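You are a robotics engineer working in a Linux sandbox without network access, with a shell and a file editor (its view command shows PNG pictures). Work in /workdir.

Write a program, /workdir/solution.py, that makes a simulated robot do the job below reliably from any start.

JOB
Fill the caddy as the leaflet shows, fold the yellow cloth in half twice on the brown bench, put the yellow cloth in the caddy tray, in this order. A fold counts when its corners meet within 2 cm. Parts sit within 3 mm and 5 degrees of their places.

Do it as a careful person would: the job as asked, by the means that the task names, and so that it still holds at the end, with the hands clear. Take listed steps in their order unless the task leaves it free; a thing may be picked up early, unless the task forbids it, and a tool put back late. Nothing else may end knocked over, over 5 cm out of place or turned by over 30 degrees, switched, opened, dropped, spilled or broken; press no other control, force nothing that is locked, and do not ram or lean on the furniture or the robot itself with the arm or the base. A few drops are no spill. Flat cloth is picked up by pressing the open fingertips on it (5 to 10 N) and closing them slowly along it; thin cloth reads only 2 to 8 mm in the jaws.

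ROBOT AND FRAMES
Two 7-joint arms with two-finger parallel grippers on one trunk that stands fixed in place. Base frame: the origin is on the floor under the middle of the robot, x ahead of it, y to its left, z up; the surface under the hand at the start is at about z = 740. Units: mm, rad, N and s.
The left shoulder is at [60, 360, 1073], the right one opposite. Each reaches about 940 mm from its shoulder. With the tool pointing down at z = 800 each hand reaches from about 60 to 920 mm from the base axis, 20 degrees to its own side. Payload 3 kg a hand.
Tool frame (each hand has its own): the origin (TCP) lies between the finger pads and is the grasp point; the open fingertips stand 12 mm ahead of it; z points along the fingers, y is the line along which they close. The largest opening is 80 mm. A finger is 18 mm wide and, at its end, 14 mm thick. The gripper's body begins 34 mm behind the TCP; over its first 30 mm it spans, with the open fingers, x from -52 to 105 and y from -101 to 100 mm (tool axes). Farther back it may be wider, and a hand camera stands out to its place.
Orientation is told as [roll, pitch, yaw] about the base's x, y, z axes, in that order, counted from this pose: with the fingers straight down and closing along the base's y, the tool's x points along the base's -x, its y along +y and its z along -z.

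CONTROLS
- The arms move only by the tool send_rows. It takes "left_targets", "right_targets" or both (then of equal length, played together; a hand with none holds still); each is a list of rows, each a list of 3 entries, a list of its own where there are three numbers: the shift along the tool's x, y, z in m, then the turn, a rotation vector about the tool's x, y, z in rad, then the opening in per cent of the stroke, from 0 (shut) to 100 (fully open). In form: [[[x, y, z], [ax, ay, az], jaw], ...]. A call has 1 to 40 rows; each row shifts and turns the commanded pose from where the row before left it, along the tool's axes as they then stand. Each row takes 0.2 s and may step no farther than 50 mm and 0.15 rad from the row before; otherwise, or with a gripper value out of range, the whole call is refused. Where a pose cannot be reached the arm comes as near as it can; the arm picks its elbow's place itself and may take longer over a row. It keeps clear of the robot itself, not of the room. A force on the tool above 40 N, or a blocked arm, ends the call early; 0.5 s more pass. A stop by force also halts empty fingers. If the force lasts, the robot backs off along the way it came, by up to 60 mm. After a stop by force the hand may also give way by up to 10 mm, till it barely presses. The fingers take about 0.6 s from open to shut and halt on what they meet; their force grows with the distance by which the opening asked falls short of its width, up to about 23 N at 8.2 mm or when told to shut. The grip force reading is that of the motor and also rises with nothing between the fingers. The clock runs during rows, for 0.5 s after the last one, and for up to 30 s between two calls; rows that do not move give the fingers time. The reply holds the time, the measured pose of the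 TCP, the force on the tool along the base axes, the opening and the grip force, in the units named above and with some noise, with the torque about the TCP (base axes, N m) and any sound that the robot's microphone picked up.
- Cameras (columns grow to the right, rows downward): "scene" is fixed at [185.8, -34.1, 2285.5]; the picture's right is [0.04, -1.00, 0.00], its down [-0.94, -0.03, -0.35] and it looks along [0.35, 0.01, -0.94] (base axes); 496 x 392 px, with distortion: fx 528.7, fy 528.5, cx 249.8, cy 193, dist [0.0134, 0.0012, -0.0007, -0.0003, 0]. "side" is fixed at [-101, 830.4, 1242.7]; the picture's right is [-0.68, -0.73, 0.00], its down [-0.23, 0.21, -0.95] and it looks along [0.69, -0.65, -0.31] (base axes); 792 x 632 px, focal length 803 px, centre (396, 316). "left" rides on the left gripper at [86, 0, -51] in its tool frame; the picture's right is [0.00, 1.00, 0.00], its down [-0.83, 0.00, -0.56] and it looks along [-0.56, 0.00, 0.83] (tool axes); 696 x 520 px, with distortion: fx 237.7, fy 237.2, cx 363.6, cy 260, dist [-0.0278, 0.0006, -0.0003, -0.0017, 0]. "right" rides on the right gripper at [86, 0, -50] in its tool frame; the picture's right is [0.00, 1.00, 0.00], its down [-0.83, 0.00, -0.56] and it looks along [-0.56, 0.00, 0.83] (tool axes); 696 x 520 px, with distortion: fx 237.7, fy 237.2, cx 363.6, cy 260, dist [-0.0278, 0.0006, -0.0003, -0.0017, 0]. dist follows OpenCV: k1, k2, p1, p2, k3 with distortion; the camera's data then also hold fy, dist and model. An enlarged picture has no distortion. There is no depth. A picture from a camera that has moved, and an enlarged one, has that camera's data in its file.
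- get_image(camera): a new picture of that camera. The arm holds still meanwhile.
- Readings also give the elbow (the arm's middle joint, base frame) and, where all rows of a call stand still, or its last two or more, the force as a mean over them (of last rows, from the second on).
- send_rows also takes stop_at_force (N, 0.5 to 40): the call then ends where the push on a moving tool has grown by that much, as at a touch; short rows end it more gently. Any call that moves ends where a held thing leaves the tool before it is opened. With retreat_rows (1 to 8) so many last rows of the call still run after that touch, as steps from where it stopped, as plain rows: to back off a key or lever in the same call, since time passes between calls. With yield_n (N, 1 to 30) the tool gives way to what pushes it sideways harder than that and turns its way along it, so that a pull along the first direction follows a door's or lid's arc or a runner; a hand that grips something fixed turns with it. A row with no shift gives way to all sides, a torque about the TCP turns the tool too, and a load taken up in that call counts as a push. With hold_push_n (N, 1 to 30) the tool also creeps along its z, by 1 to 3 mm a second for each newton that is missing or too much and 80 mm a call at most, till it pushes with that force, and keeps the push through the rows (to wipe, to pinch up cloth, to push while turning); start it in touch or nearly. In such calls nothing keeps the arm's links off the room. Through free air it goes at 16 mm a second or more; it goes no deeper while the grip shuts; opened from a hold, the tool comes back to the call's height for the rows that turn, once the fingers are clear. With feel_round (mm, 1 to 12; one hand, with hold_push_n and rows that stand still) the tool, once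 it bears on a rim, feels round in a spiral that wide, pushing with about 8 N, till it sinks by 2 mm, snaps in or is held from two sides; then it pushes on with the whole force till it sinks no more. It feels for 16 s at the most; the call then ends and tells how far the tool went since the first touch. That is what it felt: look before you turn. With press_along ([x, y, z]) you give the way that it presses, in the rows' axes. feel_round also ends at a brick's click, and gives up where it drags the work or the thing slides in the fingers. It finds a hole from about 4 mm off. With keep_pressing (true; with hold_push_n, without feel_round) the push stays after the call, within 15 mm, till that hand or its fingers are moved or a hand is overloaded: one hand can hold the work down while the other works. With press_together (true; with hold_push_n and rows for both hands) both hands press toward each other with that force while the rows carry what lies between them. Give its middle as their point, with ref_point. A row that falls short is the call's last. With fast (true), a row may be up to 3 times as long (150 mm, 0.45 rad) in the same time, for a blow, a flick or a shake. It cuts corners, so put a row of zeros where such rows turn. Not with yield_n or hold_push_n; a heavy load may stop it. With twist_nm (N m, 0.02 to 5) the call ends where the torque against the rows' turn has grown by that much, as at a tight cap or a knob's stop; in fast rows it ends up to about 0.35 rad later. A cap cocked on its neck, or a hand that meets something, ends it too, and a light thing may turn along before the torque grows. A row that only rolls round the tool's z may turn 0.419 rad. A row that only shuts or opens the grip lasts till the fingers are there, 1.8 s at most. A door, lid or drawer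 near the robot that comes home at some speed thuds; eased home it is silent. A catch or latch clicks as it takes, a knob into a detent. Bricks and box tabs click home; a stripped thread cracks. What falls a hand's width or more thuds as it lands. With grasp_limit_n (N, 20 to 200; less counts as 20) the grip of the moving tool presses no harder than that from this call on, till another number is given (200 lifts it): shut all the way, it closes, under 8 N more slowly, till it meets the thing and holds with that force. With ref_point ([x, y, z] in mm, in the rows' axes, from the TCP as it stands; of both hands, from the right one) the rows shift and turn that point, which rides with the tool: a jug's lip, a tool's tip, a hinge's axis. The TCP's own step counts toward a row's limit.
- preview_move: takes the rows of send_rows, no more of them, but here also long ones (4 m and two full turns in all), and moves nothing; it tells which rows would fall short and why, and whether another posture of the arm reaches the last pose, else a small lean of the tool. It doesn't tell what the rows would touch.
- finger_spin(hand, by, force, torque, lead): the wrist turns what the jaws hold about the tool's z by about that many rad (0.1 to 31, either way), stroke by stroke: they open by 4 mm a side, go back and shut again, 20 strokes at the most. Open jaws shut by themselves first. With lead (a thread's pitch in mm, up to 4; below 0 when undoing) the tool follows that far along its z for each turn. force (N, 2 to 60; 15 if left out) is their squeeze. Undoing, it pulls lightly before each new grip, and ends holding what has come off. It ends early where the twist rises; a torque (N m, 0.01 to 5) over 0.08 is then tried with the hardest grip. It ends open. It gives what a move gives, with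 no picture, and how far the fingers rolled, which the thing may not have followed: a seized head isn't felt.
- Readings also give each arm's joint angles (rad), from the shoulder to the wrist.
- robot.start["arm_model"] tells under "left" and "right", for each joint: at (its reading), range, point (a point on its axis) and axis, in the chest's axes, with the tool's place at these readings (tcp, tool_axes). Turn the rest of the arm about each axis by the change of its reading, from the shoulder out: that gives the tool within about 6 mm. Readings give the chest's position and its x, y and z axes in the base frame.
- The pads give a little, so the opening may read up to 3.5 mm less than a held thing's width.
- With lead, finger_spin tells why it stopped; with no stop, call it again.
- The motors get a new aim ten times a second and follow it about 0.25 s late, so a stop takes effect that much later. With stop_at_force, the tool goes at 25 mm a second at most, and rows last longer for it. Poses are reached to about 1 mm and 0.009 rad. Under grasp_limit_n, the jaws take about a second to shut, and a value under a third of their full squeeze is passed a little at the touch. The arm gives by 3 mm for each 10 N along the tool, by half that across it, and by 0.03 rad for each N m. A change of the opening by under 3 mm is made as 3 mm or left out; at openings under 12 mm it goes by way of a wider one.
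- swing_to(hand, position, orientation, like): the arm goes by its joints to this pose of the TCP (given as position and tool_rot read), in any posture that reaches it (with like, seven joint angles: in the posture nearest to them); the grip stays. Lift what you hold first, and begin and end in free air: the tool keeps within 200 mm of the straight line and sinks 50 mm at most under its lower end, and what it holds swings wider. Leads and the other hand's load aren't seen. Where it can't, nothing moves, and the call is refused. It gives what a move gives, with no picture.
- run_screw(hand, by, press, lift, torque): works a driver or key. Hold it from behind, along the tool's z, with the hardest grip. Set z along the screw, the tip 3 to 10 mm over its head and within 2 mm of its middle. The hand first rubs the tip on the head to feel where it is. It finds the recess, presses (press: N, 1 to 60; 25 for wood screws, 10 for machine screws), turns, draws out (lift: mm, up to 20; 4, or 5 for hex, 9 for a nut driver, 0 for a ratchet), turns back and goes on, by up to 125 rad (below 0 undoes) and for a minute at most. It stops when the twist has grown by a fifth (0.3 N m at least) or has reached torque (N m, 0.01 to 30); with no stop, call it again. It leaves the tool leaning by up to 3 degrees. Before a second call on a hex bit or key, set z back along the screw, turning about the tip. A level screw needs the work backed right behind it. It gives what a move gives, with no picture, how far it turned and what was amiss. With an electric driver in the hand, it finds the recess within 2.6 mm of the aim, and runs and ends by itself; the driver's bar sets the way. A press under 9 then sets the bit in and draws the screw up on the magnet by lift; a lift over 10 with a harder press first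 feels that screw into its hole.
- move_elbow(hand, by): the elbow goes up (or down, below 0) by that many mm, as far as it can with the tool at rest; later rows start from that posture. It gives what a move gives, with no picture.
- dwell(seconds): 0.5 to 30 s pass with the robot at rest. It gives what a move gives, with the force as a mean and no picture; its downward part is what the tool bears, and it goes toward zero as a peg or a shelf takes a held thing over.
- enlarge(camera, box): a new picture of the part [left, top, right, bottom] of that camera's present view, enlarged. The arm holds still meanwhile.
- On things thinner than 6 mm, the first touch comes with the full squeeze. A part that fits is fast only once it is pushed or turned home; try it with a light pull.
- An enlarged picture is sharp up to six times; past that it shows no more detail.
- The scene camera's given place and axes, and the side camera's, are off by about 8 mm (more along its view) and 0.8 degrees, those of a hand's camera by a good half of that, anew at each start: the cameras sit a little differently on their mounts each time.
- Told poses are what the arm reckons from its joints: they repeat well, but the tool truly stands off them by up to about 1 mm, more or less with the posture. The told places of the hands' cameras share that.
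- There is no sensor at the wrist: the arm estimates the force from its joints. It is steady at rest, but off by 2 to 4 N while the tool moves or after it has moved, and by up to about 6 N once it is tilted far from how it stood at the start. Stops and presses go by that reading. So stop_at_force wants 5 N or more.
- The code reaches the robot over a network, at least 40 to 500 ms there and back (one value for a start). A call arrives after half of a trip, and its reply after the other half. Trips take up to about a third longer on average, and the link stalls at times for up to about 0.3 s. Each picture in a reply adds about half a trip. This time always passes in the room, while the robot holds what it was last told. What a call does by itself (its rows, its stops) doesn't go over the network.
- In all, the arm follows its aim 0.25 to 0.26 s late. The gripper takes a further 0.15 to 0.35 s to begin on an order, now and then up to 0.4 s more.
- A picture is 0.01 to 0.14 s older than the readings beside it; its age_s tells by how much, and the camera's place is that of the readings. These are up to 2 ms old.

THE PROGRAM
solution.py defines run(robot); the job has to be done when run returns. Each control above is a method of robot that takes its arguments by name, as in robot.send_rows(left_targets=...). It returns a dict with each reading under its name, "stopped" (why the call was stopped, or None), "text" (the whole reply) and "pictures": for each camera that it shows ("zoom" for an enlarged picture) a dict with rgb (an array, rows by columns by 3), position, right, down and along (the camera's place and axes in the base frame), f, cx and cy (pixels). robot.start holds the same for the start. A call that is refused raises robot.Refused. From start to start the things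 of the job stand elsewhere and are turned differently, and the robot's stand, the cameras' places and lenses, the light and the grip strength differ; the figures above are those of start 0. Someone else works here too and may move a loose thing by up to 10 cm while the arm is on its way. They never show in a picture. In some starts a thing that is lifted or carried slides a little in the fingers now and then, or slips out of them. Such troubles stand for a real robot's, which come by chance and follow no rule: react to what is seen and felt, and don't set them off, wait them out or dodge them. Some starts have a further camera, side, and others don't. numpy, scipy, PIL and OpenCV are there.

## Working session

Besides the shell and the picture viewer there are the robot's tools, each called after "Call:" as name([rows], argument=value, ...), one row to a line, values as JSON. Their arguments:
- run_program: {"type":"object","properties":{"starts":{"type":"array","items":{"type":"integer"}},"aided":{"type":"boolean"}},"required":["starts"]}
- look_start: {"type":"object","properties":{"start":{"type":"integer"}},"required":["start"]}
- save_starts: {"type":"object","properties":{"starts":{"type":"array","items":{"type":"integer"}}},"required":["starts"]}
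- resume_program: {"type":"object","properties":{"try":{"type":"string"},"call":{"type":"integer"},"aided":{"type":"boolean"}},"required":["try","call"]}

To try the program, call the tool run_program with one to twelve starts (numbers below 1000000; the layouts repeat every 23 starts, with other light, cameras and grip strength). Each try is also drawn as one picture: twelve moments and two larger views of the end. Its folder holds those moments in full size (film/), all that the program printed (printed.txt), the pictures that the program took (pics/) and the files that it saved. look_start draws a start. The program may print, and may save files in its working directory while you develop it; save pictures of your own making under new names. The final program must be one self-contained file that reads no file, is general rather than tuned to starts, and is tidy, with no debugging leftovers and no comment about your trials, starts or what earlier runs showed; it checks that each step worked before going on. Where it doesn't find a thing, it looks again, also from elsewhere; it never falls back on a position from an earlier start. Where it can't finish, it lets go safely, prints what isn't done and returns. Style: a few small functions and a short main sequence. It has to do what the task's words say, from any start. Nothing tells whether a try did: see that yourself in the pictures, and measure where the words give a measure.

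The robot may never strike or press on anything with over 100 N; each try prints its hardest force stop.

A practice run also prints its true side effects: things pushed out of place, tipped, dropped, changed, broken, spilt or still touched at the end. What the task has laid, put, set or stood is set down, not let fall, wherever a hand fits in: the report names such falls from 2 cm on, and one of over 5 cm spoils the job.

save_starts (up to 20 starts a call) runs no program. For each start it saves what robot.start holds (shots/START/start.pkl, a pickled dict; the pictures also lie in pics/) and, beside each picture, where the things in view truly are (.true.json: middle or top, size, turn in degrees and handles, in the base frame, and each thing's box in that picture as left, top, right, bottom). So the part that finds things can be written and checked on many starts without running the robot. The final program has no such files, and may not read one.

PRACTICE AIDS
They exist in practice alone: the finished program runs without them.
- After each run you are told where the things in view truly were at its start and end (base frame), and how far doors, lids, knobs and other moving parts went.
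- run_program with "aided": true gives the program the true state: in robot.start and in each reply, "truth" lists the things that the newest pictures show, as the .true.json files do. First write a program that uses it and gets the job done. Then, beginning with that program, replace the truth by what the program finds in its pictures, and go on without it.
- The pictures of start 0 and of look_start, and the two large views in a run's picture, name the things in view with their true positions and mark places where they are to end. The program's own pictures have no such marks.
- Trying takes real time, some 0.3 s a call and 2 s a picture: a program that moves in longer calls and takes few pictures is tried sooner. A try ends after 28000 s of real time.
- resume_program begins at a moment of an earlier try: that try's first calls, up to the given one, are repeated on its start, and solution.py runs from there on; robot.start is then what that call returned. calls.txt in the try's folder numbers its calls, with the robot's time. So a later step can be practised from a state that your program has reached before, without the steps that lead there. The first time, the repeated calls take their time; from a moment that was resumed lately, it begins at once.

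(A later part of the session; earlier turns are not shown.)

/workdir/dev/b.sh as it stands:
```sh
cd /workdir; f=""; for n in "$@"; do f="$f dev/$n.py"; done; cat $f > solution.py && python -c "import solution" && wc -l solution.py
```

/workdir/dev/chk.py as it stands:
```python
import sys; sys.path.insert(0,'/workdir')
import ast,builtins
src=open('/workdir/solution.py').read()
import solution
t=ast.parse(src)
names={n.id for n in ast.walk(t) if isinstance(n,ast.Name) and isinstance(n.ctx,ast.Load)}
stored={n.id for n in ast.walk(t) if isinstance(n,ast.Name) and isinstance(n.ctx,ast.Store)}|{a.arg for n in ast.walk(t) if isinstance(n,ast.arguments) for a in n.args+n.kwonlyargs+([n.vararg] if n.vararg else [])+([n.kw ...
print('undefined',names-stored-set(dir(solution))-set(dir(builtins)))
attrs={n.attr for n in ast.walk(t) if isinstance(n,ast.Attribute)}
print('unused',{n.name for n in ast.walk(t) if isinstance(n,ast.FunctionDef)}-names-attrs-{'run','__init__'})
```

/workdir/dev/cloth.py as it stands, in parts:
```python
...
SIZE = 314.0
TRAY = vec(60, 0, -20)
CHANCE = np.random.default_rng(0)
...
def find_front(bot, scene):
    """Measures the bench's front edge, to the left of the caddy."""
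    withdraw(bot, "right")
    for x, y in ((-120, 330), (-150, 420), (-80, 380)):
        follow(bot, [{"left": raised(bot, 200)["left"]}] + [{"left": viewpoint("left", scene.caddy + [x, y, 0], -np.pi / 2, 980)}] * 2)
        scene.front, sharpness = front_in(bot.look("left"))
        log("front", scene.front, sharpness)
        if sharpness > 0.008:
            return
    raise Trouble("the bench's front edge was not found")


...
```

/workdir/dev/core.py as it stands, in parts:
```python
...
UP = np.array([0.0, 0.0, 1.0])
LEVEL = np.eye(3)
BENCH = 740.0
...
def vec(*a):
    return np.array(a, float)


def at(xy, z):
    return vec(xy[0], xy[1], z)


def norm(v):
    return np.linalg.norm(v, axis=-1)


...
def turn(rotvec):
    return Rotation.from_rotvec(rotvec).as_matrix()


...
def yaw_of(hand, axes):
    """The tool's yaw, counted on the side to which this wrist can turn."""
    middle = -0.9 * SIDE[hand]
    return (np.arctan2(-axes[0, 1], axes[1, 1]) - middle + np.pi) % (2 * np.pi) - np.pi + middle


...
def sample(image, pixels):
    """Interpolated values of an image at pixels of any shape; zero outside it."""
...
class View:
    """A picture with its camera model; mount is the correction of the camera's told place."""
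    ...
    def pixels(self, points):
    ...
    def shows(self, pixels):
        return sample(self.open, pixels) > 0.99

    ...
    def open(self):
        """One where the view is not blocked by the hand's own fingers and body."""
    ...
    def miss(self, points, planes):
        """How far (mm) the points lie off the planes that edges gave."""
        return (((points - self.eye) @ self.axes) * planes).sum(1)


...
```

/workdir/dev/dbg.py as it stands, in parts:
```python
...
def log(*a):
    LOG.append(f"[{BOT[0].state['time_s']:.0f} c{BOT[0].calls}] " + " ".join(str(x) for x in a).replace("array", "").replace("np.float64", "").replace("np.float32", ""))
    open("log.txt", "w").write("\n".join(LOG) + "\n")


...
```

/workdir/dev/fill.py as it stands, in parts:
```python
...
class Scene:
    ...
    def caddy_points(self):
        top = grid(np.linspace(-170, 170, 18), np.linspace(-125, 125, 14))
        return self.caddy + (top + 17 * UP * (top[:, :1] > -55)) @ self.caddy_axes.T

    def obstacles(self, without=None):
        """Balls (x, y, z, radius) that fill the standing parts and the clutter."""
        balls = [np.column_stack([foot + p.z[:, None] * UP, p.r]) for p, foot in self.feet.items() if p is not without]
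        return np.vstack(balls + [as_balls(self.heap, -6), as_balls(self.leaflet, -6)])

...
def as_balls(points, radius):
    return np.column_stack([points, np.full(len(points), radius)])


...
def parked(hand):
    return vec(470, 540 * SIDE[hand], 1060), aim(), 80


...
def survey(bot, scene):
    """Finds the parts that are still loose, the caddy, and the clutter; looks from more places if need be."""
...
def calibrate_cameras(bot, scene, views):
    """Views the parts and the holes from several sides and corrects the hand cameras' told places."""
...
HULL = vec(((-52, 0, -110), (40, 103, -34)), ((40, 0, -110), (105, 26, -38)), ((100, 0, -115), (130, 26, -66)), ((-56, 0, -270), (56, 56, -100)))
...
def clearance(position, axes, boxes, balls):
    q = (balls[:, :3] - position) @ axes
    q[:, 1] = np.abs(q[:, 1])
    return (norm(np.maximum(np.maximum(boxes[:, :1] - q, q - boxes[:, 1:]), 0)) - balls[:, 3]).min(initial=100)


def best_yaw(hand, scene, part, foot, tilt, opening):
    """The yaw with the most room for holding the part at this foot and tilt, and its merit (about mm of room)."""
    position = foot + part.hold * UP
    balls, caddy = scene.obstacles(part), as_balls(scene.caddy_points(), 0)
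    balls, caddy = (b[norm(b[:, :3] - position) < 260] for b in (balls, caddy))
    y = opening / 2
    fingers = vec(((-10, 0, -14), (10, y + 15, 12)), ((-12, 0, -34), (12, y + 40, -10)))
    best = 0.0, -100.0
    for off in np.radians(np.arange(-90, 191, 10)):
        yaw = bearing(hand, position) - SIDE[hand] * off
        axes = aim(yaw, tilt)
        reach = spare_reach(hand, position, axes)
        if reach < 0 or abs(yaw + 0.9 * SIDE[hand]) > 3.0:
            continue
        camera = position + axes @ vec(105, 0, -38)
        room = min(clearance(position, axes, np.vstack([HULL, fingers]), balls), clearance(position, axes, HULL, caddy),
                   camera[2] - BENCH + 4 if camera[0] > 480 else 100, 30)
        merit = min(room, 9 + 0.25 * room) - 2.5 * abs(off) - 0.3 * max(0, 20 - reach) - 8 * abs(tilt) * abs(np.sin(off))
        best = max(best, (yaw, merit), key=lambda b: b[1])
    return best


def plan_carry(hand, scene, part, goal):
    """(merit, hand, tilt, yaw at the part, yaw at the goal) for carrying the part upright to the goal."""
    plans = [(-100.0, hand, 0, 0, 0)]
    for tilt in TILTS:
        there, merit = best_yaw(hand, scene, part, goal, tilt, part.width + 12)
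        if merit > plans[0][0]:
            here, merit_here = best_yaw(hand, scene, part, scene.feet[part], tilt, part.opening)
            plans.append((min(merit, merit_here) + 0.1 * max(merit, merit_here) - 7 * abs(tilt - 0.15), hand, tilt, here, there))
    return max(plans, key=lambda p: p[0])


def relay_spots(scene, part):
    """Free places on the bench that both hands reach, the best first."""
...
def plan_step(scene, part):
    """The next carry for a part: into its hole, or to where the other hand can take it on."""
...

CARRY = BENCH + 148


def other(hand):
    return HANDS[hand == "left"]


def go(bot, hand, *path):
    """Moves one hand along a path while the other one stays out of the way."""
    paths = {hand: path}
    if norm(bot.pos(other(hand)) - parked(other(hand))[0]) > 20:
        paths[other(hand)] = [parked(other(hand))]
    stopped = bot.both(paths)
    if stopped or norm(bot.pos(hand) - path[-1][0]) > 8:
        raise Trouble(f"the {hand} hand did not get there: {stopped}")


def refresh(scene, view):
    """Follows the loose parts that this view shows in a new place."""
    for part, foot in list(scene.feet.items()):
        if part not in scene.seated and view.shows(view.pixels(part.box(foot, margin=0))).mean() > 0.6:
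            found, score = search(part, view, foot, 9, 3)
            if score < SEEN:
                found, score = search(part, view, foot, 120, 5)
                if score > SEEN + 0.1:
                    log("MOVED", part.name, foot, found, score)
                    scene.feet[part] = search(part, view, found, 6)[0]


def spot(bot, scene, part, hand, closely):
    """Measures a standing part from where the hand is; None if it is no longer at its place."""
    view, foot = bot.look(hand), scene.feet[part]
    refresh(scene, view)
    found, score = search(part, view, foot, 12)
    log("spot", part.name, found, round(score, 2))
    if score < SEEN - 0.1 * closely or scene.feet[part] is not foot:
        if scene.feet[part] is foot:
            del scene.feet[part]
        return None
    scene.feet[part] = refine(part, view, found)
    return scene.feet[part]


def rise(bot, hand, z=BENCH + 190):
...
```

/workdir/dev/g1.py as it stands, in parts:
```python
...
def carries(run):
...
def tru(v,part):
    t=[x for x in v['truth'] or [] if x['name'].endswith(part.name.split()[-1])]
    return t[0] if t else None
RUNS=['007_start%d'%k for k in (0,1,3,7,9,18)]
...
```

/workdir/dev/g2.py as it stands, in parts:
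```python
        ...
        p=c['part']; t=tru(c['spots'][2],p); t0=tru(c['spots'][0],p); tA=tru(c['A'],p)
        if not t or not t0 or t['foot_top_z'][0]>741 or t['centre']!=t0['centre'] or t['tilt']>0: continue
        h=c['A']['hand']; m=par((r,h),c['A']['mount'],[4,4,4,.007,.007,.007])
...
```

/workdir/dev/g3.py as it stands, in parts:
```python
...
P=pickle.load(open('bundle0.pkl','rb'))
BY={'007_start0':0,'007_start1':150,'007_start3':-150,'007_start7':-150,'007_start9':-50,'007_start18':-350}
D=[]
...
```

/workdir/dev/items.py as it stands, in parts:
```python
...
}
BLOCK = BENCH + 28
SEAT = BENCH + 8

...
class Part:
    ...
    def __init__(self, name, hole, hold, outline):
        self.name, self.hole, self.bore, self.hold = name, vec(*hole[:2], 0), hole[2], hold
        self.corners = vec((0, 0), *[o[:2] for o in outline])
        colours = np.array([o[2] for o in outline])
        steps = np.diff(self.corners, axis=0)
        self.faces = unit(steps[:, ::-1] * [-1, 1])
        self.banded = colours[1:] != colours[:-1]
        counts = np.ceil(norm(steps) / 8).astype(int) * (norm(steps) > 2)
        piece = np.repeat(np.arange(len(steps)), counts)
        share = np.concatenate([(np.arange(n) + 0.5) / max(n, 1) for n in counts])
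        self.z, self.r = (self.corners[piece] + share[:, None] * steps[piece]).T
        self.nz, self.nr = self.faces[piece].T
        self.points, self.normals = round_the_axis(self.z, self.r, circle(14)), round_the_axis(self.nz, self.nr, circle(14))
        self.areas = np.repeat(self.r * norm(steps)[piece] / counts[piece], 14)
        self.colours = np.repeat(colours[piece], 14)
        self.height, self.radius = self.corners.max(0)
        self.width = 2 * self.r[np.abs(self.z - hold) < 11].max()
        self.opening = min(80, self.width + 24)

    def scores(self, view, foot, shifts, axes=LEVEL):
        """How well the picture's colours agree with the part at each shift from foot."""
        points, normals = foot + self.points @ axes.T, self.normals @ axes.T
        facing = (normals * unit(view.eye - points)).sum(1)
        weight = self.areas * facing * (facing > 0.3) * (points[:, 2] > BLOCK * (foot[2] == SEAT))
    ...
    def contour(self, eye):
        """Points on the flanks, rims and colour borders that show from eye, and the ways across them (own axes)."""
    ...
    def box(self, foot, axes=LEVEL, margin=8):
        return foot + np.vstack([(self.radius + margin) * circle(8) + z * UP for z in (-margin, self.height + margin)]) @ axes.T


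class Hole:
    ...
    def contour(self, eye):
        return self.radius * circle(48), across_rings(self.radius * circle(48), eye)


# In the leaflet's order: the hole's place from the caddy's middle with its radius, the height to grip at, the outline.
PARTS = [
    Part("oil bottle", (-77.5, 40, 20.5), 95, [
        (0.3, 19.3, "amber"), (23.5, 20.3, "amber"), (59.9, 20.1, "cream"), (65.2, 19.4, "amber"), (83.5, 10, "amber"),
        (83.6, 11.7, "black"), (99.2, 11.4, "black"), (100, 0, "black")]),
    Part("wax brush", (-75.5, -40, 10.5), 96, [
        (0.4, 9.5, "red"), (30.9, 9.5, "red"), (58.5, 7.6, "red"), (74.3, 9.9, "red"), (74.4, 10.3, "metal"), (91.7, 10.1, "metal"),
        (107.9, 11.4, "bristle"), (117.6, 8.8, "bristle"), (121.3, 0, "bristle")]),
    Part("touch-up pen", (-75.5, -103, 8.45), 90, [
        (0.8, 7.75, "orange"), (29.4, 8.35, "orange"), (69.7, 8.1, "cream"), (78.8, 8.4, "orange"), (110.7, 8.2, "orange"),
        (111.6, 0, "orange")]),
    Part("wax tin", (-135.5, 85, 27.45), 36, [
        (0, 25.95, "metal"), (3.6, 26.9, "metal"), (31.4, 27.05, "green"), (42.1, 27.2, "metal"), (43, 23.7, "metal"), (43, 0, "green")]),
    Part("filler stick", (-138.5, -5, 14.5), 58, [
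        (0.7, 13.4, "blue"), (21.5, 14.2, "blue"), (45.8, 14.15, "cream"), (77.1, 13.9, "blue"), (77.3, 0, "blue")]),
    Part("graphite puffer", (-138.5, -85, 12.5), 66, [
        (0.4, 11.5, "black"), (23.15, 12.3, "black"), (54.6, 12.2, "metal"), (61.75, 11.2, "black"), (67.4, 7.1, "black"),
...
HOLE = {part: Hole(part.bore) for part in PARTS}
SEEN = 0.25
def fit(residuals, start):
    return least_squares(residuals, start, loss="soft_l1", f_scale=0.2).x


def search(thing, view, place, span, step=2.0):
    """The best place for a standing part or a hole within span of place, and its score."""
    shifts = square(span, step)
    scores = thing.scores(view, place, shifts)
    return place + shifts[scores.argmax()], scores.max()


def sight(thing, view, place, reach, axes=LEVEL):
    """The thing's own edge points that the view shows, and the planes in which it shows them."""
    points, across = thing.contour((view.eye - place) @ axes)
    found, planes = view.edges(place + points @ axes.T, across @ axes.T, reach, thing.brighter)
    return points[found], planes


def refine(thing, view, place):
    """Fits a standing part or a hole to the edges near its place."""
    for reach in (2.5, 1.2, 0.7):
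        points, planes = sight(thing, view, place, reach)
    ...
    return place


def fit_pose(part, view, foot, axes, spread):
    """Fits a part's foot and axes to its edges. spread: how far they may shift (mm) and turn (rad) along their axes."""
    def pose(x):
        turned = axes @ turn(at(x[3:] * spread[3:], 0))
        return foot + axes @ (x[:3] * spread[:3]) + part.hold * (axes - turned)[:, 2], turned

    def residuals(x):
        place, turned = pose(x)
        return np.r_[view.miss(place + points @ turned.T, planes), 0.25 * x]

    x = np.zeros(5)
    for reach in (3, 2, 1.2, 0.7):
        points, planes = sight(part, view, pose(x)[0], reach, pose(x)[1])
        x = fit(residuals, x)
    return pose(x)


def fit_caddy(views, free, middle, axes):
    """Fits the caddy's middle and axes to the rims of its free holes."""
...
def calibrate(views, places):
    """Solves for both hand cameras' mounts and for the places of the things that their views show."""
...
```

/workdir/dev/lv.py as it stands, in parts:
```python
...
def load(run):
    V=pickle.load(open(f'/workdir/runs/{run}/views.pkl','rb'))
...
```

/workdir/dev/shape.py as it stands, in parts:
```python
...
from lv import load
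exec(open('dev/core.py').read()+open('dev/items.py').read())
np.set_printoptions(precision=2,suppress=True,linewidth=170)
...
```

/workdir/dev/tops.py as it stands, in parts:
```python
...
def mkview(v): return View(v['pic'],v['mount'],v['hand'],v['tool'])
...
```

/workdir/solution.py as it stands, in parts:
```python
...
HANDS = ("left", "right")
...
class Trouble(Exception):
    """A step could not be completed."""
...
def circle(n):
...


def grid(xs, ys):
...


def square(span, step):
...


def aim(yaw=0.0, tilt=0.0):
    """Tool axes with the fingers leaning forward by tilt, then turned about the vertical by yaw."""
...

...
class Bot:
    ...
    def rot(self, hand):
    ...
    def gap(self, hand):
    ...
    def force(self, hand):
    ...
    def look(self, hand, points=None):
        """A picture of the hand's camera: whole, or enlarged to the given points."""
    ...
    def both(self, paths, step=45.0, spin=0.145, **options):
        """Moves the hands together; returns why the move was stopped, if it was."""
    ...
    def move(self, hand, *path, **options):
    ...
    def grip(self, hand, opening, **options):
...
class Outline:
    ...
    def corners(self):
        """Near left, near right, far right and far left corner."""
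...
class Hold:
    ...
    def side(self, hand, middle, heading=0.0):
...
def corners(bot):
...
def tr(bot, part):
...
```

```bash
cd /workdir/dev; python - <<'E'
s=open('items.py').read()
s=s.replace("BLOCK = BENCH + 28\n","BLOCK = BENCH + 27.5\n")
s=s.replace('''def fit_pose(part, view, foot, axes, spread):''','''def locate(part, views, foot):
    """Fits a standing part to its edges in several views of one camera; the height found takes up that camera's error."""
    for reach in (2.5, 1.2, 0.7):
        seen = [(view, *sight(part, view, foot, reach)) for view in views]
        foot = foot + fit(lambda d: np.concatenate([view.miss(foot + d + points, planes) for view, points, planes in seen]
                                                   + [0.1 * d, [0.3 * (foot[2] + d[2] - BENCH)]]), np.zeros(3))
    return foot


def sharpness(part, view, foot, axes, shifts):
    """How much of the part's contour lies on edges of the picture, at each shift from foot."""
    points, across = (a @ axes.T for a in part.contour((view.eye - foot) @ axes))
    one, another = (view.pixels(foot + shifts[:, None] + points + d * across) for d in (-0.7, 0.7))
    step = norm(np.sqrt(sample(view.soft, one)) - np.sqrt(sample(view.soft, another)))
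    return (np.minimum(step / 1.5, 1) * view.shows(one) * view.shows(another)).mean(1)


def fit_pose(part, view, foot, axes, spread):''')
open('items.py','w').write(s)
s=open('cloth.py').read()
s=s.replace("TRAY = vec(60, 0, -20)","TRAY = vec(60, 0, -19.5)")
s=s.replace("scene.front, sharpness = front_in","scene.front, contrast = front_in").replace('log("front", scene.front, sharpness)','log("front", scene.front, contrast)').replace("if sharpness > 0.008","if contrast > 0.008")
open('cloth.py','w').write(s)
E
cat > g4.py <<'E'
from g1 import *
np.set_printoptions(precision=1)
BY={'007_start0':0,'007_start1':150,'007_start3':-150,'007_start7':-150,'007_start9':-50,'007_start18':-350}
def seat_in_hand(part, view, foot, axes):
    slides = -np.arange(-8, 30, 0.5)[:, None] * axes[:, 2]
    best = None, None, -1.0
    for pitch in np.radians(np.arange(-16, 16.1, 0.5)):
        turned = axes @ turn([0, pitch, 0])
        place = foot + part.hold * (axes - turned)[:, 2]
        scores = sharpness(part, view, place, turned, slides) - 0.5 * abs(pitch)
        best = max(best, (place + slides[scores.argmax()], turned, scores.max()), key=lambda b: b[2])
    return best
E1=[]
for r in RUNS:
    V=[v for v in load(r) if not v['mount'].any()]
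    views=[mkview(v) for v in V]
    pl={}
    for v in V:
        for p in PARTS:
            if tru(v,p): pl[p]=at(tru(v,p)['centre'],BENCH)
    pl.update({HOLE[p]:vec(730,BY[r]-320,BLOCK)+p.hole for p in PARTS})
    m,w=calibrate(views,pl); del views
    mk=lambda v:View(v['pic'],m[v['hand']],v['hand'],v['tool'])
    for c in carries(r):
        p=c['part']; t=tru(c['spots'][2],p)
        if not t or t['foot_top_z'][0]>741 or not c['B']: continue
        vs=[mk(v) for v in c['spots']]
        f0=refine(p,vs[0],search(p,vs[0],at(t['centre'],BENCH)+[3,-2,0],12)[0])
        f=locate(p,vs,f0); A=mk(c['A'])
        up=turn(yaw_of(A.hand,A.tool[1])*UP)
        pos,ax,_=A.tool; held=ax.T@(f-pos),ax.T@up
        s=f"{r[9:]:2} {p.name[-6:]} {A.hand[0]} f0 {(up.T@(f0-at(t['centre'],BENCH)))[:2]} f {up.T@(f-at(t['centre'],BENCH))} sh {sharpness(p,vs[2],f,up,np.zeros((1,3)))[0]:.2f}"
        for i,(b,z) in enumerate(c['B'][:3]):
            B=mk(z); pos,ax,_=B.tool; foot,axes=pos+ax@held[0],ax@held[1]
            f1,a1,sc=seat_in_hand(p,B,foot,axes); f2,a2=fit_pose(p,B,f1,a1,vec(.3,1,2,.006,.006))
            tb=tru(z,p); cen=f2+a2[:,2]*p.height/2; e=axes.T@(cen-tb['centre'])
            print(s if i==0 else ' '*len(s),f"| sc {sc:.2f} d {axes.T@(f2-foot)} rot {np.degrees(axes.T@a1[:,2])[0]:.1f} {np.degrees(axes.T@a2[:,2])[:2]} tilt {np.degrees(np.arccos(a2[2,2])):.1f}/{tb['tilt']} err {e}",end=' ')
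            if c['res'][0][0]=='INSERT':
                free=PARTS[PARTS.index(p):]; tc=vec(730,BY[r]-320,BLOCK)
                mid,ca=fit_caddy([mk(b),B],free,tc,LEVEL); h=refine(HOLE[p],B,mid+ca@p.hole); eh=axes.T@(h-tc-p.hole)
                print('hole',eh,'rel',(e-eh)[:2],end='')
                if i==0: E1.append(e-eh)
            print()
print(np.mean(E1,0),np.std(E1,0))
E
time python g4.py
```

```text
0  bottle r f0 [-0.9 -0.8] f [-1.2 -1.1  0.4] sh 0.97 | sc 0.70 d [ 0.6 -0.   0.5] rot -0.5 [-0.3 -0.9] tilt 0.2/0 err [-1.4 -1.5  0.7] hole [-0.1 -1.  -0.1] rel [-1.3 -0.4]
0   brush r f0 [-0.5 -1.4] f [-0.7 -1.5  0.1] sh 0.87 | sc 0.74 d [0.1 0.1 0.4] rot 0.0 [-0.2 -0.8] tilt 0.3/0 err [-0.4 -0.7  0.5] hole [-0.8 -0.8  0.5] rel [0.3 0.2]
0  up pen l f0 [-0.7  0.2] f [-0.5  0.3  0.2] sh 0.73 | sc 0.75 d [ 0.7 -0.2  0.6] rot -0.5 [-0.4  0.2] tilt 0.5/0 err [-0.7  0.3  0.5] 
0  up pen r f0 [-0.8 -1.4] f [-1.  -1.5  0.2] sh 0.80 | sc 0.78 d [-0.4 -0.2  0.7] rot 0.5 [-0.7 -0.2] tilt 0.9/1 err [-2.2 -0.2  0.6] hole [-1.5 -0.7  1. ] rel [-0.7  0.5]
0  ax tin l f0 [0.4 0.9] f [0.4 0.9 0.3] sh 0.93 | sc 0.71 d [-0.9 -0.6 -0.8] rot 1.0 [ 0.1 -0.1] tilt 0.5/0 err [-0.7  0.5 -0.2] hole [-0.3  1.1  0.4] rel [-0.3 -0.6]
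                                                 | sc 0.70 d [-0.7 -0.7  0.2] rot -0.0 [-0.9  0.1] tilt 2.5/3 err [-1.2  1.2  0.4] hole [-0.2  1.2  0.6] rel [-1. -0.]
0   stick l f0 [ 0.3 -0.1] f [0.4 0.  0.1] sh 0.76 | sc 0.60 d [-0.8  1.5  0.4] rot 0.0 [0.  0.1] tilt 0.1/0 err [-1.1  0.3  0.3] 
0   stick r f0 [-1.3 -1.4] f [-1.6 -1.5  0.6] sh 0.80 | sc 0.74 d [ 0.9 -0.8 -0.1] rot 0.0 [-0.4  0. ] tilt 1.4/2 err [-0.7 -1.3 -0.4] hole [-0.1 -1.6 -0.1] rel [-0.6  0.2]
                                                      | sc 0.72 d [ 1.2 -0.9  0.1] rot -1.0 [-0.8 -0. ] tilt 1.0/2 err [-0.7 -1.5 -0.3] hole [-0.  -1.4  0.3] rel [-0.6 -0.1]
                                                      | sc 0.69 d [ 1.3 -1.2  0. ] rot -1.5 [-0.9 -0.1] tilt 1.2/2 err [-1.2 -1.9  0.5] hole [ 0.2 -1.6  0.2] rel [-1.4 -0.3]
1  bottle l f0 [-0.2  0.7] f [-1.   0.6  1.3] sh 0.97 | sc 0.73 d [ 0.1  0.3 -0.4] rot -0.0 [-0.  -0.9] tilt 0.2/0 err [-0.8  0.9  0.8] hole [0.1 1.3 0.5] rel [-0.9 -0.4]
1   brush l f0 [ 0.4 -0.2] f [-0.2 -0.1  0.8] sh 0.82 | sc 0.69 d [-0.7  0.7 -0.1] rot 0.0 [ 0.1 -0. ] tilt 0.4/0 err [-0.6  1.2  1.2] hole [-0.2  1.6  0.6] rel [-0.4 -0.4]
1  up pen l f0 [0.7 0.3] f [0.1 0.3 1.2] sh 0.74 | sc 0.74 d [ 0.3 -0.3  0.5] rot 0.0 [-0.3  0. ] tilt 0.1/0 err [-0.5  1.3  1.1] 
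1  up pen r f0 [-0.2 -0.9] f [-0.4 -0.7  0.3] sh 0.84 | sc 0.80 d [-0.1  0.3  0.5] rot -0.0 [-0.5  0.3] tilt 0.8/1 err [-2.   0.9  0.4] hole [-1.  -0.1 -0.1] rel [-1.  1.]
1  ax tin l f0 [-0.2  0.3] f [-0.6  0.2  0.9] sh 0.97 | sc 0.47 d [-0.4 -2.4 -0.1] rot 3.5 [ 1. -0.] tilt 1.0/0 err [-0.7  1.1  0.7] hole [0.1 1.2 0.5] rel [-0.7 -0.1]
1   stick r f0 [-1.6 -0.3] f [-1.7 -0.2  0. ] sh 0.98 | sc 0.73 d [-0.5  0.6  0.3] rot 0.5 [-0.4  0.1] tilt 1.4/2 err [-1.1 -0.7  0.3] hole [-0.4 -0.8  0.4] rel [-0.6  0.2]
1  puffer l f0 [0.8 0.5] f [0.  0.6 1.3] sh 0.84 | sc 0.73 d [-0.   0.1  0.1] rot 0.5 [ 0.1 -0.2] tilt 0.2/0 err [-0.3  1.2  0.9] 
1  puffer r f0 [-0.3 -0.8] f [-0.6 -0.7  0.2] sh 0.80 | sc 0.73 d [-0.3 -0.6 -0.1] rot -0.0 [0.  0.3] tilt 0.3/0 err [-0.9 -0.5  0.8] hole [-1.6 -1.2  1.1] rel [0.6 0.7]
                                                      | sc 0.73 d [-0.6 -0.3 -0.1] rot 0.5 [0.4 0.3] tilt 1.1/1 err [-0.7 -0.2  0.6] hole [-1.5 -0.8  1.1] rel [0.7 0.6]
                                                      | sc 0.73 d [-1.8  0.1  0.1] rot 1.0 [1.4 0.2] tilt 10.4/10 err [-1.1 -0.7  0.1] hole [-1.5 -0.9  0.9] rel [0.4 0.1]
3  bottle r f0 [-0.3  0.5] f [-1.   0.4  1.3] sh 0.96 | sc 0.72 d [ 0.  -0.6  0.8] rot -0.0 [-0.1  0.2] tilt 0.4/0 err [-2.2  0.2  1.4] hole [-0.6  0.3  1. ] rel [-1.6 -0. ]
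3   brush r f0 [0.1 0.3] f [-0.9  0.2  0.8] sh 0.79 | sc 0.64 d [-0.5  0.3 -0.2] rot 0.0 [0.2 0. ] tilt 0.6/1 err [-1.9  0.2  1. ] hole [-1.4  0.1  0.6] rel [-0.4  0.1]
3  up pen r f0 [-0.6  0.4] f [-1.1  0.2  1. ] sh 0.81 | sc 0.79 d [0.3 0.3 0.4] rot -0.0 [-0.4 -0. ] tilt 0.9/1 err [-1.1  0.8  1.1] hole [-0.9  0.4  1. ] rel [-0.2  0.4]
3  ax tin r f0 [-1.3  0.7] f [-1.7  0.5  0.6] sh 0.99 | sc 0.77 d [-1.4 -0.5 -5.7] rot -0.0 [ 2.  -0.1] tilt 1.5/2 err [-2.9  0.2  1.3] hole [-1.   0.3  0.6] rel [-1.9 -0.1]
3   stick r f0 [-0.7  1.1] f [-1.2  0.8  0.7] sh 0.77 | sc 0.77 d [-0.6  0.2  1.1] rot -1.0 [-0.9  0.1] tilt 0.8/2 err [-3.  -0.3  0.9] hole [-0.9  0.2  0.7] rel [-2.1 -0.5]
3  puffer r f0 [-1.   0.5] f [-1.6  0.4  1.3] sh 0.79 | sc 0.68 d [-0.1  0.  -0.2] rot 0.0 [-0.   0.4] tilt 0.3/0 err [-1.6  0.2  1.4] hole [-1.6  0.2  1.4] rel [ 0. -0.]
                                                      | sc 0.68 d [-1.3  0.4 -0.4] rot -0.5 [1.  0.1] tilt 1.7/2 err [-0.7  0.2  1.1] hole [-1.4  0.1  1.1] rel [0.6 0.1]
                                                      | sc 0.69 d [-2.6  0.5  0. ] rot -0.0 [ 2.4 -0.3] tilt 2.0/2 err [-1.3 -0.4  0.6] hole [-1.4  0.   1.3] rel [ 0.1 -0.4]
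7  bottle r f0 [-1.5  0. ] f [-1.8 -0.1  0.4] sh 0.89 | sc 0.71 d [ 0.4 -1.   0.7] rot -0.5 [-0.3  0.1] tilt 0.2/1 err [-2.6 -0.6  0.7] hole [-1.6 -1.1  0.4] rel [-1.   0.4]
7   brush l f0 [ 1.4 -1.1] f [ 1.1 -1.3  0.9] sh 0.77 | sc 0.72 d [-0.9  0.  -3.4] rot -0.0 [0.1 0.5] tilt 0.9/1 err [0.3 0.9 1.7] 
7   brush r f0 [-0.8 -0.2] f [-1.2 -0.3  0.9] sh 0.76 | sc 0.60 d [ 0.3 -0.2  1.2] rot -0.0 [-0.1  0.4] tilt 0.5/0 err [-0.3 -1.   1.7] hole [ 0.5 -0.9  0.8] rel [-0.8 -0.1]
7  up pen l f0 [ 1.  -0.6] f [ 0.8 -0.3  1. ] sh 0.77 | sc 0.65 d [-0.2  0.9  0.7] rot 0.0 [-0.3  0.3] tilt 0.2/0 err [0.6 0.9 1.1] 
7  up pen r f0 [-0.4 -0.5] f [-1.  -0.5  1.4] sh 0.76 | sc 0.56 d [ 0.7 -0.6  0.3] rot 0.0 [-0. -0.] tilt 0.4/0 err [ 0.4 -1.2  1.4] hole [ 1.1 -1.   0.5] rel [-0.7 -0.2]
7  ax tin l f0 [ 0.8 -0.3] f [ 0.2 -0.4  1.1] sh 0.97 | sc 0.69 d [-0.9 -0.2 -0.4] rot 1.0 [ 1.  -0.1] tilt 0.1/1 err [-0.1  0.2  0.5] 
7  ax tin r f0 [-1.6 -0.8] f [-1.9 -0.8  0.4] sh 0.99 | sc 0.66 d [-0.3  0.1  0.3] rot -0.0 [0.3 0. ] tilt 0.5/1 err [-3.3 -1.6  1.4] hole [-1.6 -1.3  0.3] rel [-1.6 -0.4]
7   stick r f0 [-1.6 -0.2] f [-1.9 -0.3  0.9] sh 0.80 | sc 0.76 d [ 0.4 -0.7  0.1] rot 0.5 [-0.4  0. ] tilt 1.4/2 err [-2.7 -0.5  1.2] hole [-1.3 -0.9  0.9] rel [-1.5  0.4]
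                                                      | sc 0.76 d [ 0.5 -0.6  0.2] rot 0.5 [-0.4 -0.1] tilt 1.5/2 err [-2.1 -1.4  0.5] hole [-1.1 -1.1  0.7] rel [-1.  -0.3]
9  bottle l f0 [-0.   0.5] f [-0.6  0.7  0.5] sh 0.97 | sc 0.72 d [ 0.   0.6 -0.1] rot -0.0 [-0.2 -0.3] tilt 0.5/0 err [-0.9  0.2  0.8] 
9  bottle r f0 [ 0.8 -1.5] f [ 0.4 -1.4  0.5] sh 0.96 | sc 0.70 d [0.6 0.7 0.6] rot 0.0 [-0.2 -0.8] tilt 0.2/0 err [ 1.1 -0.1  0.7] hole [ 1.6 -0.6  0.5] rel [-0.5  0.5]
9   brush l f0 [0.3 0.8] f [0.1 0.8 0.4] sh 0.80 | sc 0.72 d [-0.8  0.2  0.8] rot 0.0 [-0.1 -0.1] tilt 0.5/0 err [-1.   0.7  1.1] 
9   brush r f0 [ 1.3 -1. ] f [ 1.  -1.1  0.6] sh 0.79 | sc 0.61 d [-0.2  1.   0.7] rot -0.5 [ 0.1 -0.4] tilt 0.2/0 err [0.6 0.5 1.5] hole [1.8 0.8 0.4] rel [-1.1 -0.2]
9  up pen l f0 [-0.4  0.3] f [-0.5  0.4  0.4] sh 0.81 | sc 0.58 d [-0.3  1.4  1. ] rot -0.5 [-0.3 -0.3] tilt 0.3/1 err [-0.9  0.7  0.9] 
9  up pen r f0 [ 1.  -1.4] f [ 0.8 -1.4  0.3] sh 0.81 | sc 0.44 d [-8.2  0.7 -5.4] rot 6.0 [8.8 0.2] tilt 8.9/0 err [ 1.4  0.8 -6. ] hole [2.  1.  0.2] rel [-0.6 -0.2]
9  ax tin l f0 [-0.4  0.6] f [-0.5  0.6  0.5] sh 0.95 | sc 0.64 d [-0.8  1.3  0.4] rot 0.5 [ 0.8 -0.1] tilt 1.2/2 err [-1.   0.   0.4] hole [-0.2  0.1  0.4] rel [-0.9 -0.1]
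9   stick r f0 [-0.2 -1.6] f [-0.6 -1.5  0.6] sh 0.86 | sc 0.78 d [0.6 0.1 0.3] rot -0.5 [-0.6 -0.1] tilt 1.1/2 err [-0.2 -0.2  0.5] hole [ 1.1 -0.5  0.6] rel [-1.3  0.3]
9  puffer r f0 [-0.  -1.4] f [-0.4 -1.5  0.6] sh 0.86 | sc 0.75 d [ 0.3 -0.7 -2. ] rot -1.0 [-0.3  0.1] tilt 0.6/1 err [-0.1 -0.6  0.6] hole [-0.4 -1.1  1.7] rel [0.3 0.5]
                                                      | sc 0.75 d [-0.4  0.2 -2.7] rot 0.0 [ 0.4 -0. ] tilt 0.9/1 err [ 0.9 -1.2  0.6] hole [-0.1 -1.   1.6] rel [ 0.9 -0.1]
                                                      | sc 0.72 d [ 0.3 -0.8 -2.9] rot 0.0 [-0.1 -0.1] tilt 0.3/0 err [-0.2 -1.   0.8] hole [-0.3 -1.2  1.5] rel [0.  0.2]
18 bottle r f0 [-1.1 -0.2] f [-1.2 -0.2  0.1] sh 0.95 | sc 0.69 d [-0.8 -1.2  0. ] rot 0.5 [-0.2  0.6] tilt 0.5/1 err [-0.8 -0.9  0.6] hole [-0.7 -0.7  0.7] rel [-0.2 -0.2]
18  brush r f0 [-0.5 -0.1] f [-0.6 -0.1  0.1] sh 0.83 | sc 0.74 d [ 0.2 -0.8  0.6] rot -0.0 [-0.3  0.1] tilt 0.3/0 err [-0.8 -0.5  1. ] hole [ 0.2 -0.4  0.6] rel [-1.  -0.1]
18 up pen r f0 [-0.8  0.7] f [-0.9  0.8  0.6] sh 0.89 | sc 0.48 d [ 0.6 -1.6  0.9] rot -1.0 [-0.4  0.4] tilt 0.3/0 err [-0.3 -1.   0.6] hole [ 0.5 -0.3  0.4] rel [-0.9 -0.7]
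18 ax tin r f0 [-0.8  0.2] f [-0.8  0.3  0.1] sh 0.95 | sc 0.45 d [  3.3   2.4 -32.6] rot 0.5 [-0.1 -0.2] tilt 1.6/2 err [  3.2  -2.  -33.1] hole [-0.6 -0.2  0.7] rel [ 3.8 -1.9]
                                                      | sc 0.46 d [ -0.1   1.3 -30.2] rot 1.0 [1.6 2.3] tilt 5.1/4 err [  1.   -1.4 -30.4] hole [-0.5 -0.3  0.8] rel [ 1.6 -1.1]
                                                      | sc 0.44 d [-3.2  4.  -1.5] rot 9.0 [ 6.5 -0.2] tilt 8.5/6 err [ 0.7 -0.  -1.4] hole [-0.7 -0.2  0.7] rel [1.4 0.2]
18  stick r f0 [-0.7 -0.2] f [-0.7 -0.   0. ] sh 0.88 | sc 0.76 d [0.1 0.4 0.4] rot 0.0 [-0.1  0.4] tilt 1.0/1 err [-1.3 -0.7 -0.5] hole [-0.9 -0.4  0.2] rel [-0.3 -0.3]
                                                      | sc 0.75 d [-0.   0.6 -0.5] rot 0.0 [-0.   0.3] tilt 1.4/2 err [-1.5 -0.4 -0.3] hole [-1.  -0.1  0.3] rel [-0.4 -0.3]
18 puffer r f0 [-0.6  0.3] f [-0.6  0.3  0.1] sh 0.79 | sc 0.74 d [ 1.  -0.6 -4.6] rot -0.0 [-1.   1.5] tilt 1.1/1 err [-1.2 -0.   0.4] hole [-1.7 -0.3  0.9] rel [0.5 0.3]
                                                      | sc 0.74 d [ 2.3 -0.6 -5.2] rot -1.0 [-2.3  1.6] tilt 0.0/0 err [-1.3  0.6  0.3] hole [-1.8 -0.2  1. ] rel [0.5 0.8]
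[-0.6 -0.  -1. ] [1.  0.5 5.8]
real	0m27.773s
user	0m28.834s
sys	0m0.740s
```

```bash
cd /workdir/dev; python - <<'E'
s=open('items.py').read()
s=s.replace('''        self.width = 2 * self.r[np.abs(self.z - hold) < 11].max()
        self.opening = min(80, self.width + 24)
''','''        self.width = 2 * self.r[np.abs(self.z - hold) < 11].max()
        self.opening = min(80, self.width + 24)

    def hold_at(self, tilt):
        """The height to grip at, so that the top stays clear of the gripper's body."""
        return max(self.hold, (self.corners[:, 0] - (31 - self.corners[:, 1] * abs(np.sin(tilt))) / np.cos(tilt)).max())
''')
s=s.replace('(-77.5, 40, 20.5), 95','(-77.5, 40, 20.5), 94').replace('(-75.5, -40, 10.5), 96','(-75.5, -40, 10.5), 93').replace('(-75.5, -103, 8.45), 90','(-75.5, -103, 8.45), 88')
s=s.replace('(-135.5, 85, 27.45), 36','(-135.5, 85, 27.45), 28').replace('(-138.5, -5, 14.5), 58','(-138.5, -5, 14.5), 55').replace('(-138.5, -85, 12.5), 66','(-138.5, -85, 12.5), 56')
s=s.replace("the height to grip at, the outline","the lowest height to grip at, the outline")
open('items.py','w').write(s)

s=open('fill.py').read()
s=s.replace('''    position = foot + part.hold * UP
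    balls, caddy =''','''    position = at(foot, max(foot[2] + part.hold_at(tilt), (BLOCK + 16) * (foot[2] == SEAT)))
    balls, caddy =''')
s=s.replace('''            plans.append((min(merit, merit_here) + 0.1 * max(merit, merit_here) - 7 * abs(tilt - 0.15), hand, tilt, here, there))''',
'''            cost = 7 * abs(tilt - 0.15) + 0.8 * (part.hold_at(tilt) - part.hold)
            plans.append((min(merit, merit_here) + 0.1 * max(merit, merit_here) - cost, hand, tilt, here, there))''')
a=s.index('CARRY = BENCH + 148')
s=s[:a]+'''def other(hand):
    return HANDS[hand == "left"]


def go(bot, hand, *path, **options):
    """Moves one hand along a path while the other one stays out of the way."""
    paths = {hand: path}
    if norm(bot.pos(other(hand)) - parked(other(hand))[0]) > 20:
        paths[other(hand)] = [parked(other(hand))]
    stopped = bot.both(paths, **options)
    if stopped or norm(bot.pos(hand) - path[-1][0]) > 8:
        log("SHORT", bot.pos(hand), path[-1][0], re.findall(r"\\(row.*", bot.state["text"]))
        raise Trouble(f"the {hand} hand did not get there: {stopped}")


def rise(bot, hand, z=BENCH + 190):
    if bot.pos(hand)[2] < z - 5:
        bot.move(hand, (at(bot.pos(hand), z), None, None))


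def refresh(scene, view):
    """Follows the loose parts that this view shows in a new place."""
    for part, foot in list(scene.feet.items()):
        if part not in scene.seated and view.shows(view.pixels(part.box(foot, margin=0))).mean() > 0.6:
            found, score = search(part, view, foot, 9, 3)
            if score < SEEN:
                found, score = search(part, view, foot, 120, 5)
                if score > SEEN + 0.1:
                    log("MOVED", part.name, foot, found, score)
                    scene.feet[part] = search(part, view, found, 6)[0]


def spot(scene, part, view):
    """Measures a standing part from above; it is forgotten unless it stands about where it did."""
    planned = scene.feet[part]
    refresh(scene, view)
    found, score = search(part, view, planned, 14)
    log("spot", part.name, found, round(score, 2))
    if scene.feet[part] is not planned:
        raise Trouble(f"the {part.name} has been moved")
    if score < SEEN:
        del scene.feet[part]
        raise Trouble(f"the {part.name} is gone")
    scene.feet[part] = refine(part, view, found)
    return scene.feet[part]


def pick(bot, scene, part, hand, yaw, tilt):
    """Grips a standing part, measuring it on the way down. Returns its foot and axes in the tool's frame."""
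    axes, high = aim(yaw, tilt), BENCH + 170 - 60 * min(tilt, 0)
    go(bot, hand, (at(bot.pos(hand), max(bot.pos(hand)[2], high)), None, None), *[(at(scene.feet[part], high), axes, part.opening)] * 2)
    views = [bot.look(hand)]
    foot = spot(scene, part, views[0])
    for z in (max(part.height + 18, part.hold + 36), part.hold_at(tilt)):
        go(bot, hand, (at(foot, bot.pos(hand)[2]), axes, None), (at(foot, BENCH + z + 5), axes, None), (at(foot, BENCH + z), axes, None))
        views.append(bot.look(hand, part.box(foot)))
        foot = locate(part, views, foot)
        seen = sharpness(part, views[-1], foot, LEVEL, np.zeros((1, 3)))[0]
        log("located", foot, round(seen, 2), tr(bot, part))
        if seen < 0.55:
            raise Trouble(f"the {part.name} has been moved")
    go(bot, hand, (at(foot, BENCH + z), axes, None))
    bot.grip(hand, 0)
    log("gripped", bot.gap(hand), bot.pos(hand) - foot, bot.force(hand), tr(bot, part))
    if abs(bot.gap(hand) - part.width + 1) > 4:
        raise Trouble(f"the {part.name} was missed")
    return in_tool(bot, hand, scene.feet.pop(part) * 0 + foot, turn(yaw * UP))


def in_tool(bot, hand, foot, axes):
    return bot.rot(hand).T @ (foot - bot.pos(hand)), bot.rot(hand).T @ axes


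def in_base(bot, hand, held):
    return bot.pos(hand) + bot.rot(hand) @ held[0], bot.rot(hand) @ held[1]


def tool_pose(held, foot, axes):
    """The tool's pose that stands the held part upright at foot, with about the given axes."""
    axes = turn(np.cross(axes @ held[1][:, 2], UP)) @ axes
    return foot - axes @ held[0], axes, None


def carry_over(bot, scene, part, hand, held, goal, axes):
    """Carries the held part to a little above the goal, no higher than the things on the way ask for."""
    start, yaw = in_base(bot, hand, held)[0], yaw_of(hand, axes) - yaw_of(hand, bot.rot(hand))
    balls = np.vstack([scene.obstacles(), as_balls(scene.caddy_points(), 0)])
    for z in np.arange(max(goal[2] + 4, BENCH + 44), BENCH + 165, 10):
        feet = np.linspace(at(start, z), at(goal, z), 30)
        poses = [tool_pose(held, foot, turn(t * yaw * UP) @ axes)[:2] for foot, t in zip(feet, np.linspace(-1, 0, 30))]
        below = balls[norm((balls[:, None, :2] - feet[:, :2])).min(1) < part.radius + balls[:, 3] + 20]
        if z > below[:, 2].max(initial=0) + 22 and min(clearance(*pose, HULL, balls) for pose in poses) > 25:
            break
    log("carry", z - BENCH)
    go(bot, hand, (bot.pos(hand) + max(z - start[2], 0) * UP, None, None), tool_pose(held, at(goal, z), axes), *[tool_pose(held, goal, axes)] * 2, step=25)


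def look_at_held(bot, hand, part, held, also):
    """Measures how the part now sits in the fingers, in an enlarged view that includes the points also."""
    foot, axes = in_base(bot, hand, held)
    view = bot.look(hand, np.vstack([part.box(foot, axes), also]))
    slides = grid([0], [-1, 0, 1]) @ axes.T - np.arange(-12, 26, 0.6)[:, None, None] * axes[:, 2]
    best = None, None, -1.0
    for pitch in np.radians(np.arange(-12, 12.1, 0.75)):
        turned = axes @ turn([0, pitch, 0])
        places = foot + part.hold * (axes - turned)[:, 2] + slides.reshape(-1, 3)
        scores = sharpness(part, view, foot + part.hold * (axes - turned)[:, 2], turned, slides.reshape(-1, 3)) - 0.5 * abs(pitch)
        best = max(best, (places[scores.argmax()], turned, scores.max()), key=lambda b: b[2])
    new = fit_pose(part, view, *best[:2], vec(0.3, 1, 2, 0.006, 0.006))
    log("slide", round(best[2], 2), axes.T @ (new[0] - foot), np.degrees(axes.T @ new[1][:, 2])[:2], new[0], tr(bot, part))
    return in_tool(bot, hand, *new), view


def find_hole(scene, part, whole, close):
    """Measures the part's hole and updates the caddy's place, from two views above the hole."""
    free, shifts = [p for p in PARTS if p not in scene.seated], square(12, 1.5)
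    scores = sum(np.maximum(HOLE[p].scores(whole, scene.hole(p), shifts), 0) for p in free)
    if scores.max() < 0.1 * len(free) + 0.05:
        scene.caddy = None
        raise Trouble("the caddy is no longer at its place")
    middle, scene.caddy_axes = fit_caddy([whole, close], free, scene.caddy + shifts[scores.argmax()], scene.caddy_axes)
    scene.caddy = at(middle, BLOCK)
    return refine(HOLE[part], close, middle + scene.caddy_axes @ part.hole)


def lower(bot, hand, held, level, depth, axes):
    """Lowers the held part to the point level, and gently on by depth till it touches; returns how far below level it got."""
    for above in (16, 9, 4):
        bot.move(hand, tool_pose(held, level + above * UP, axes), step=14)
        log("near", (turn(-yaw_of(hand, axes) * UP) @ (in_base(bot, hand, held)[0] - level - above * UP)), [tr(bot, p) for p in DEV_PART])
    position, axes, _ = tool_pose(held, level - (depth + 2) * UP, axes)
    lowest = level[2] + 2 - 12 * axes[2, 2] + 9 * abs(axes[2, 0])
    bot.move(hand, (at(position, max(position[2], lowest)), axes, None), step=1.6, stop_at_force=5)
    return level[2] - in_base(bot, hand, held)[0][2]


def insert(bot, scene, part, hand, held, axes):
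    """Lowers the held part into its hole; if it meets the rim, lifts it, looks and tries a little to one side."""
    for nudge in ((0, 0), (0, 0), (-1.2, 0), (1.2, 0), (0, 1), (0, -1)):
        held, close = look_at_held(bot, hand, part, held, scene.hole(part) + (part.bore + 8) * circle(8))
        hole = find_hole(scene, part, bot.look(hand), close)
        depth = lower(bot, hand, held, hole + turn(yaw_of(hand, axes) * UP) @ at(nudge, 0), BLOCK - SEAT, axes)
        log("INSERT", part.name, nudge, round(depth, 1), hole, bot.force(hand), tr(bot, part))
        if depth > 8:
            return True
        go(bot, hand, *[tool_pose(held, hole + HOVER * UP, axes)] * 2, step=25)
    return False


def stand(bot, part, hand, held, foot, axes):
    """Stands the held part on the bench."""
    held, _ = look_at_held(bot, hand, part, held, bot.pos(hand))
    depth = lower(bot, hand, held, foot + 4 * UP, 8, axes)
    log("stand", round(depth, 1), tr(bot, part))


HOVER = 42.0
DEV_PART = []


def carry(bot, scene, part, plan, goal):
    """Takes a part to the goal: its hole, or a place on the bench. A part that will not go in is stood on the bench again."""
    _, hand, tilt, here, there = plan
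    DEV_PART[:] = [part]
    log("PLAN", part.name, np.round(plan[0], 1), hand, np.degrees(plan[2:]).round(), goal)
    held, axes = pick(bot, scene, part, hand, here, tilt), aim(there, tilt)
    if goal[2] == SEAT:
        carry_over(bot, scene, part, hand, held, at(goal, BLOCK + HOVER), axes)
        if insert(bot, scene, part, hand, held, axes):
            scene.seated.append(part)
            goal = at(scene.hole(part), SEAT)
        else:
            goal = relay_spots(scene, part)[0]
            axes = aim(best_yaw(hand, scene, part, goal, tilt, part.opening)[0], tilt)
    if goal[2] == BENCH:
        carry_over(bot, scene, part, hand, held, goal + HOVER * UP, axes)
        stand(bot, part, hand, held, goal, axes)
    bot.grip(hand, part.width + 12)
    scene.feet[part] = goal
    rise(bot, hand)
    log("left", tr(bot, part))


def let_go(bot):
    """Sets down whatever the hands still hold, opens them and lifts them clear."""
    for hand in HANDS:
        if bot.jaw[hand] == 0 and bot.gap(hand) > 8:
            bot.move(hand, (at(bot.pos(hand), BENCH + 16), None, None), step=4, stop_at_force=5)
        bot.grip(hand, min(80, bot.gap(hand) + 20))
        rise(bot, hand)


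def fill_caddy(bot, scene):
    calibrate_cameras(bot, scene, survey(bot, scene))
    for part in PARTS:
        for _ in range(8):
            try:
                if part not in scene.feet or scene.caddy is None:
                    survey(bot, scene)
                if part in scene.feet:
                    carry(bot, scene, part, *plan_step(scene, part))
            except Trouble as trouble:
                log("TROUBLE", trouble, bot.gap("left"), bot.gap("right"), tr(bot, part))
                let_go(bot)
                log("TROUBLE", tr(bot, part))
                continue
            if part in scene.seated or part not in scene.feet:
                break
'''
s=s.replace("    return in_tool(bot, hand, scene.feet.pop(part) * 0 + foot, turn(yaw * UP))","    del scene.feet[part]\n    return in_tool(bot, hand, foot, turn(yaw * UP))")
open('fill.py','w').write(s)
E
cd ..; sh dev/b.sh core items fill e3 dbg; python dev/chk.py; python - <<'E'
import solution as S, numpy as np
for p in S.PARTS: print(p.name,p.width,[round(p.hold_at(t),1) for t in S.TILTS])
E
```

```text
1074 solution.py
undefined set()
unused {'rel', 'fixtures', 'trc', 'settle', 'swing', 'reaches', 'gaps', 'on_level', 'lane'}
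oil bottle 23.25 [94, 94, 94, 94, 94, 94, 94, 94, 94, 94, 94, 94]
wax brush 21.5 [93, 93, 93, 93, 93, 93, 93, 93, 93, 93, 93, 93]
touch-up pen 16.75 [88, 88, 88, 88, 88, 88, 88, 88, 88, 88, 88, 88]
wax tin 54.175 [28, 28, 28, 28, 28, 28, 28, 28, 28, 28, 28, 28]
filler stick 28.2375 [55, 55, 55, 55, 55, 55, 55, 55, 55, 55, 55, 55]
graphite puffer 24.424999999999997 [np.float64(65.0), np.float64(64.7), np.float64(64.0), np.float64(63.0), np.float64(61.6), np.float64(59.9), np.float64(58.3), np.float64(56.3), np.float64(64.3), np.float64(62.6), np.float64(59.6), 56]
```

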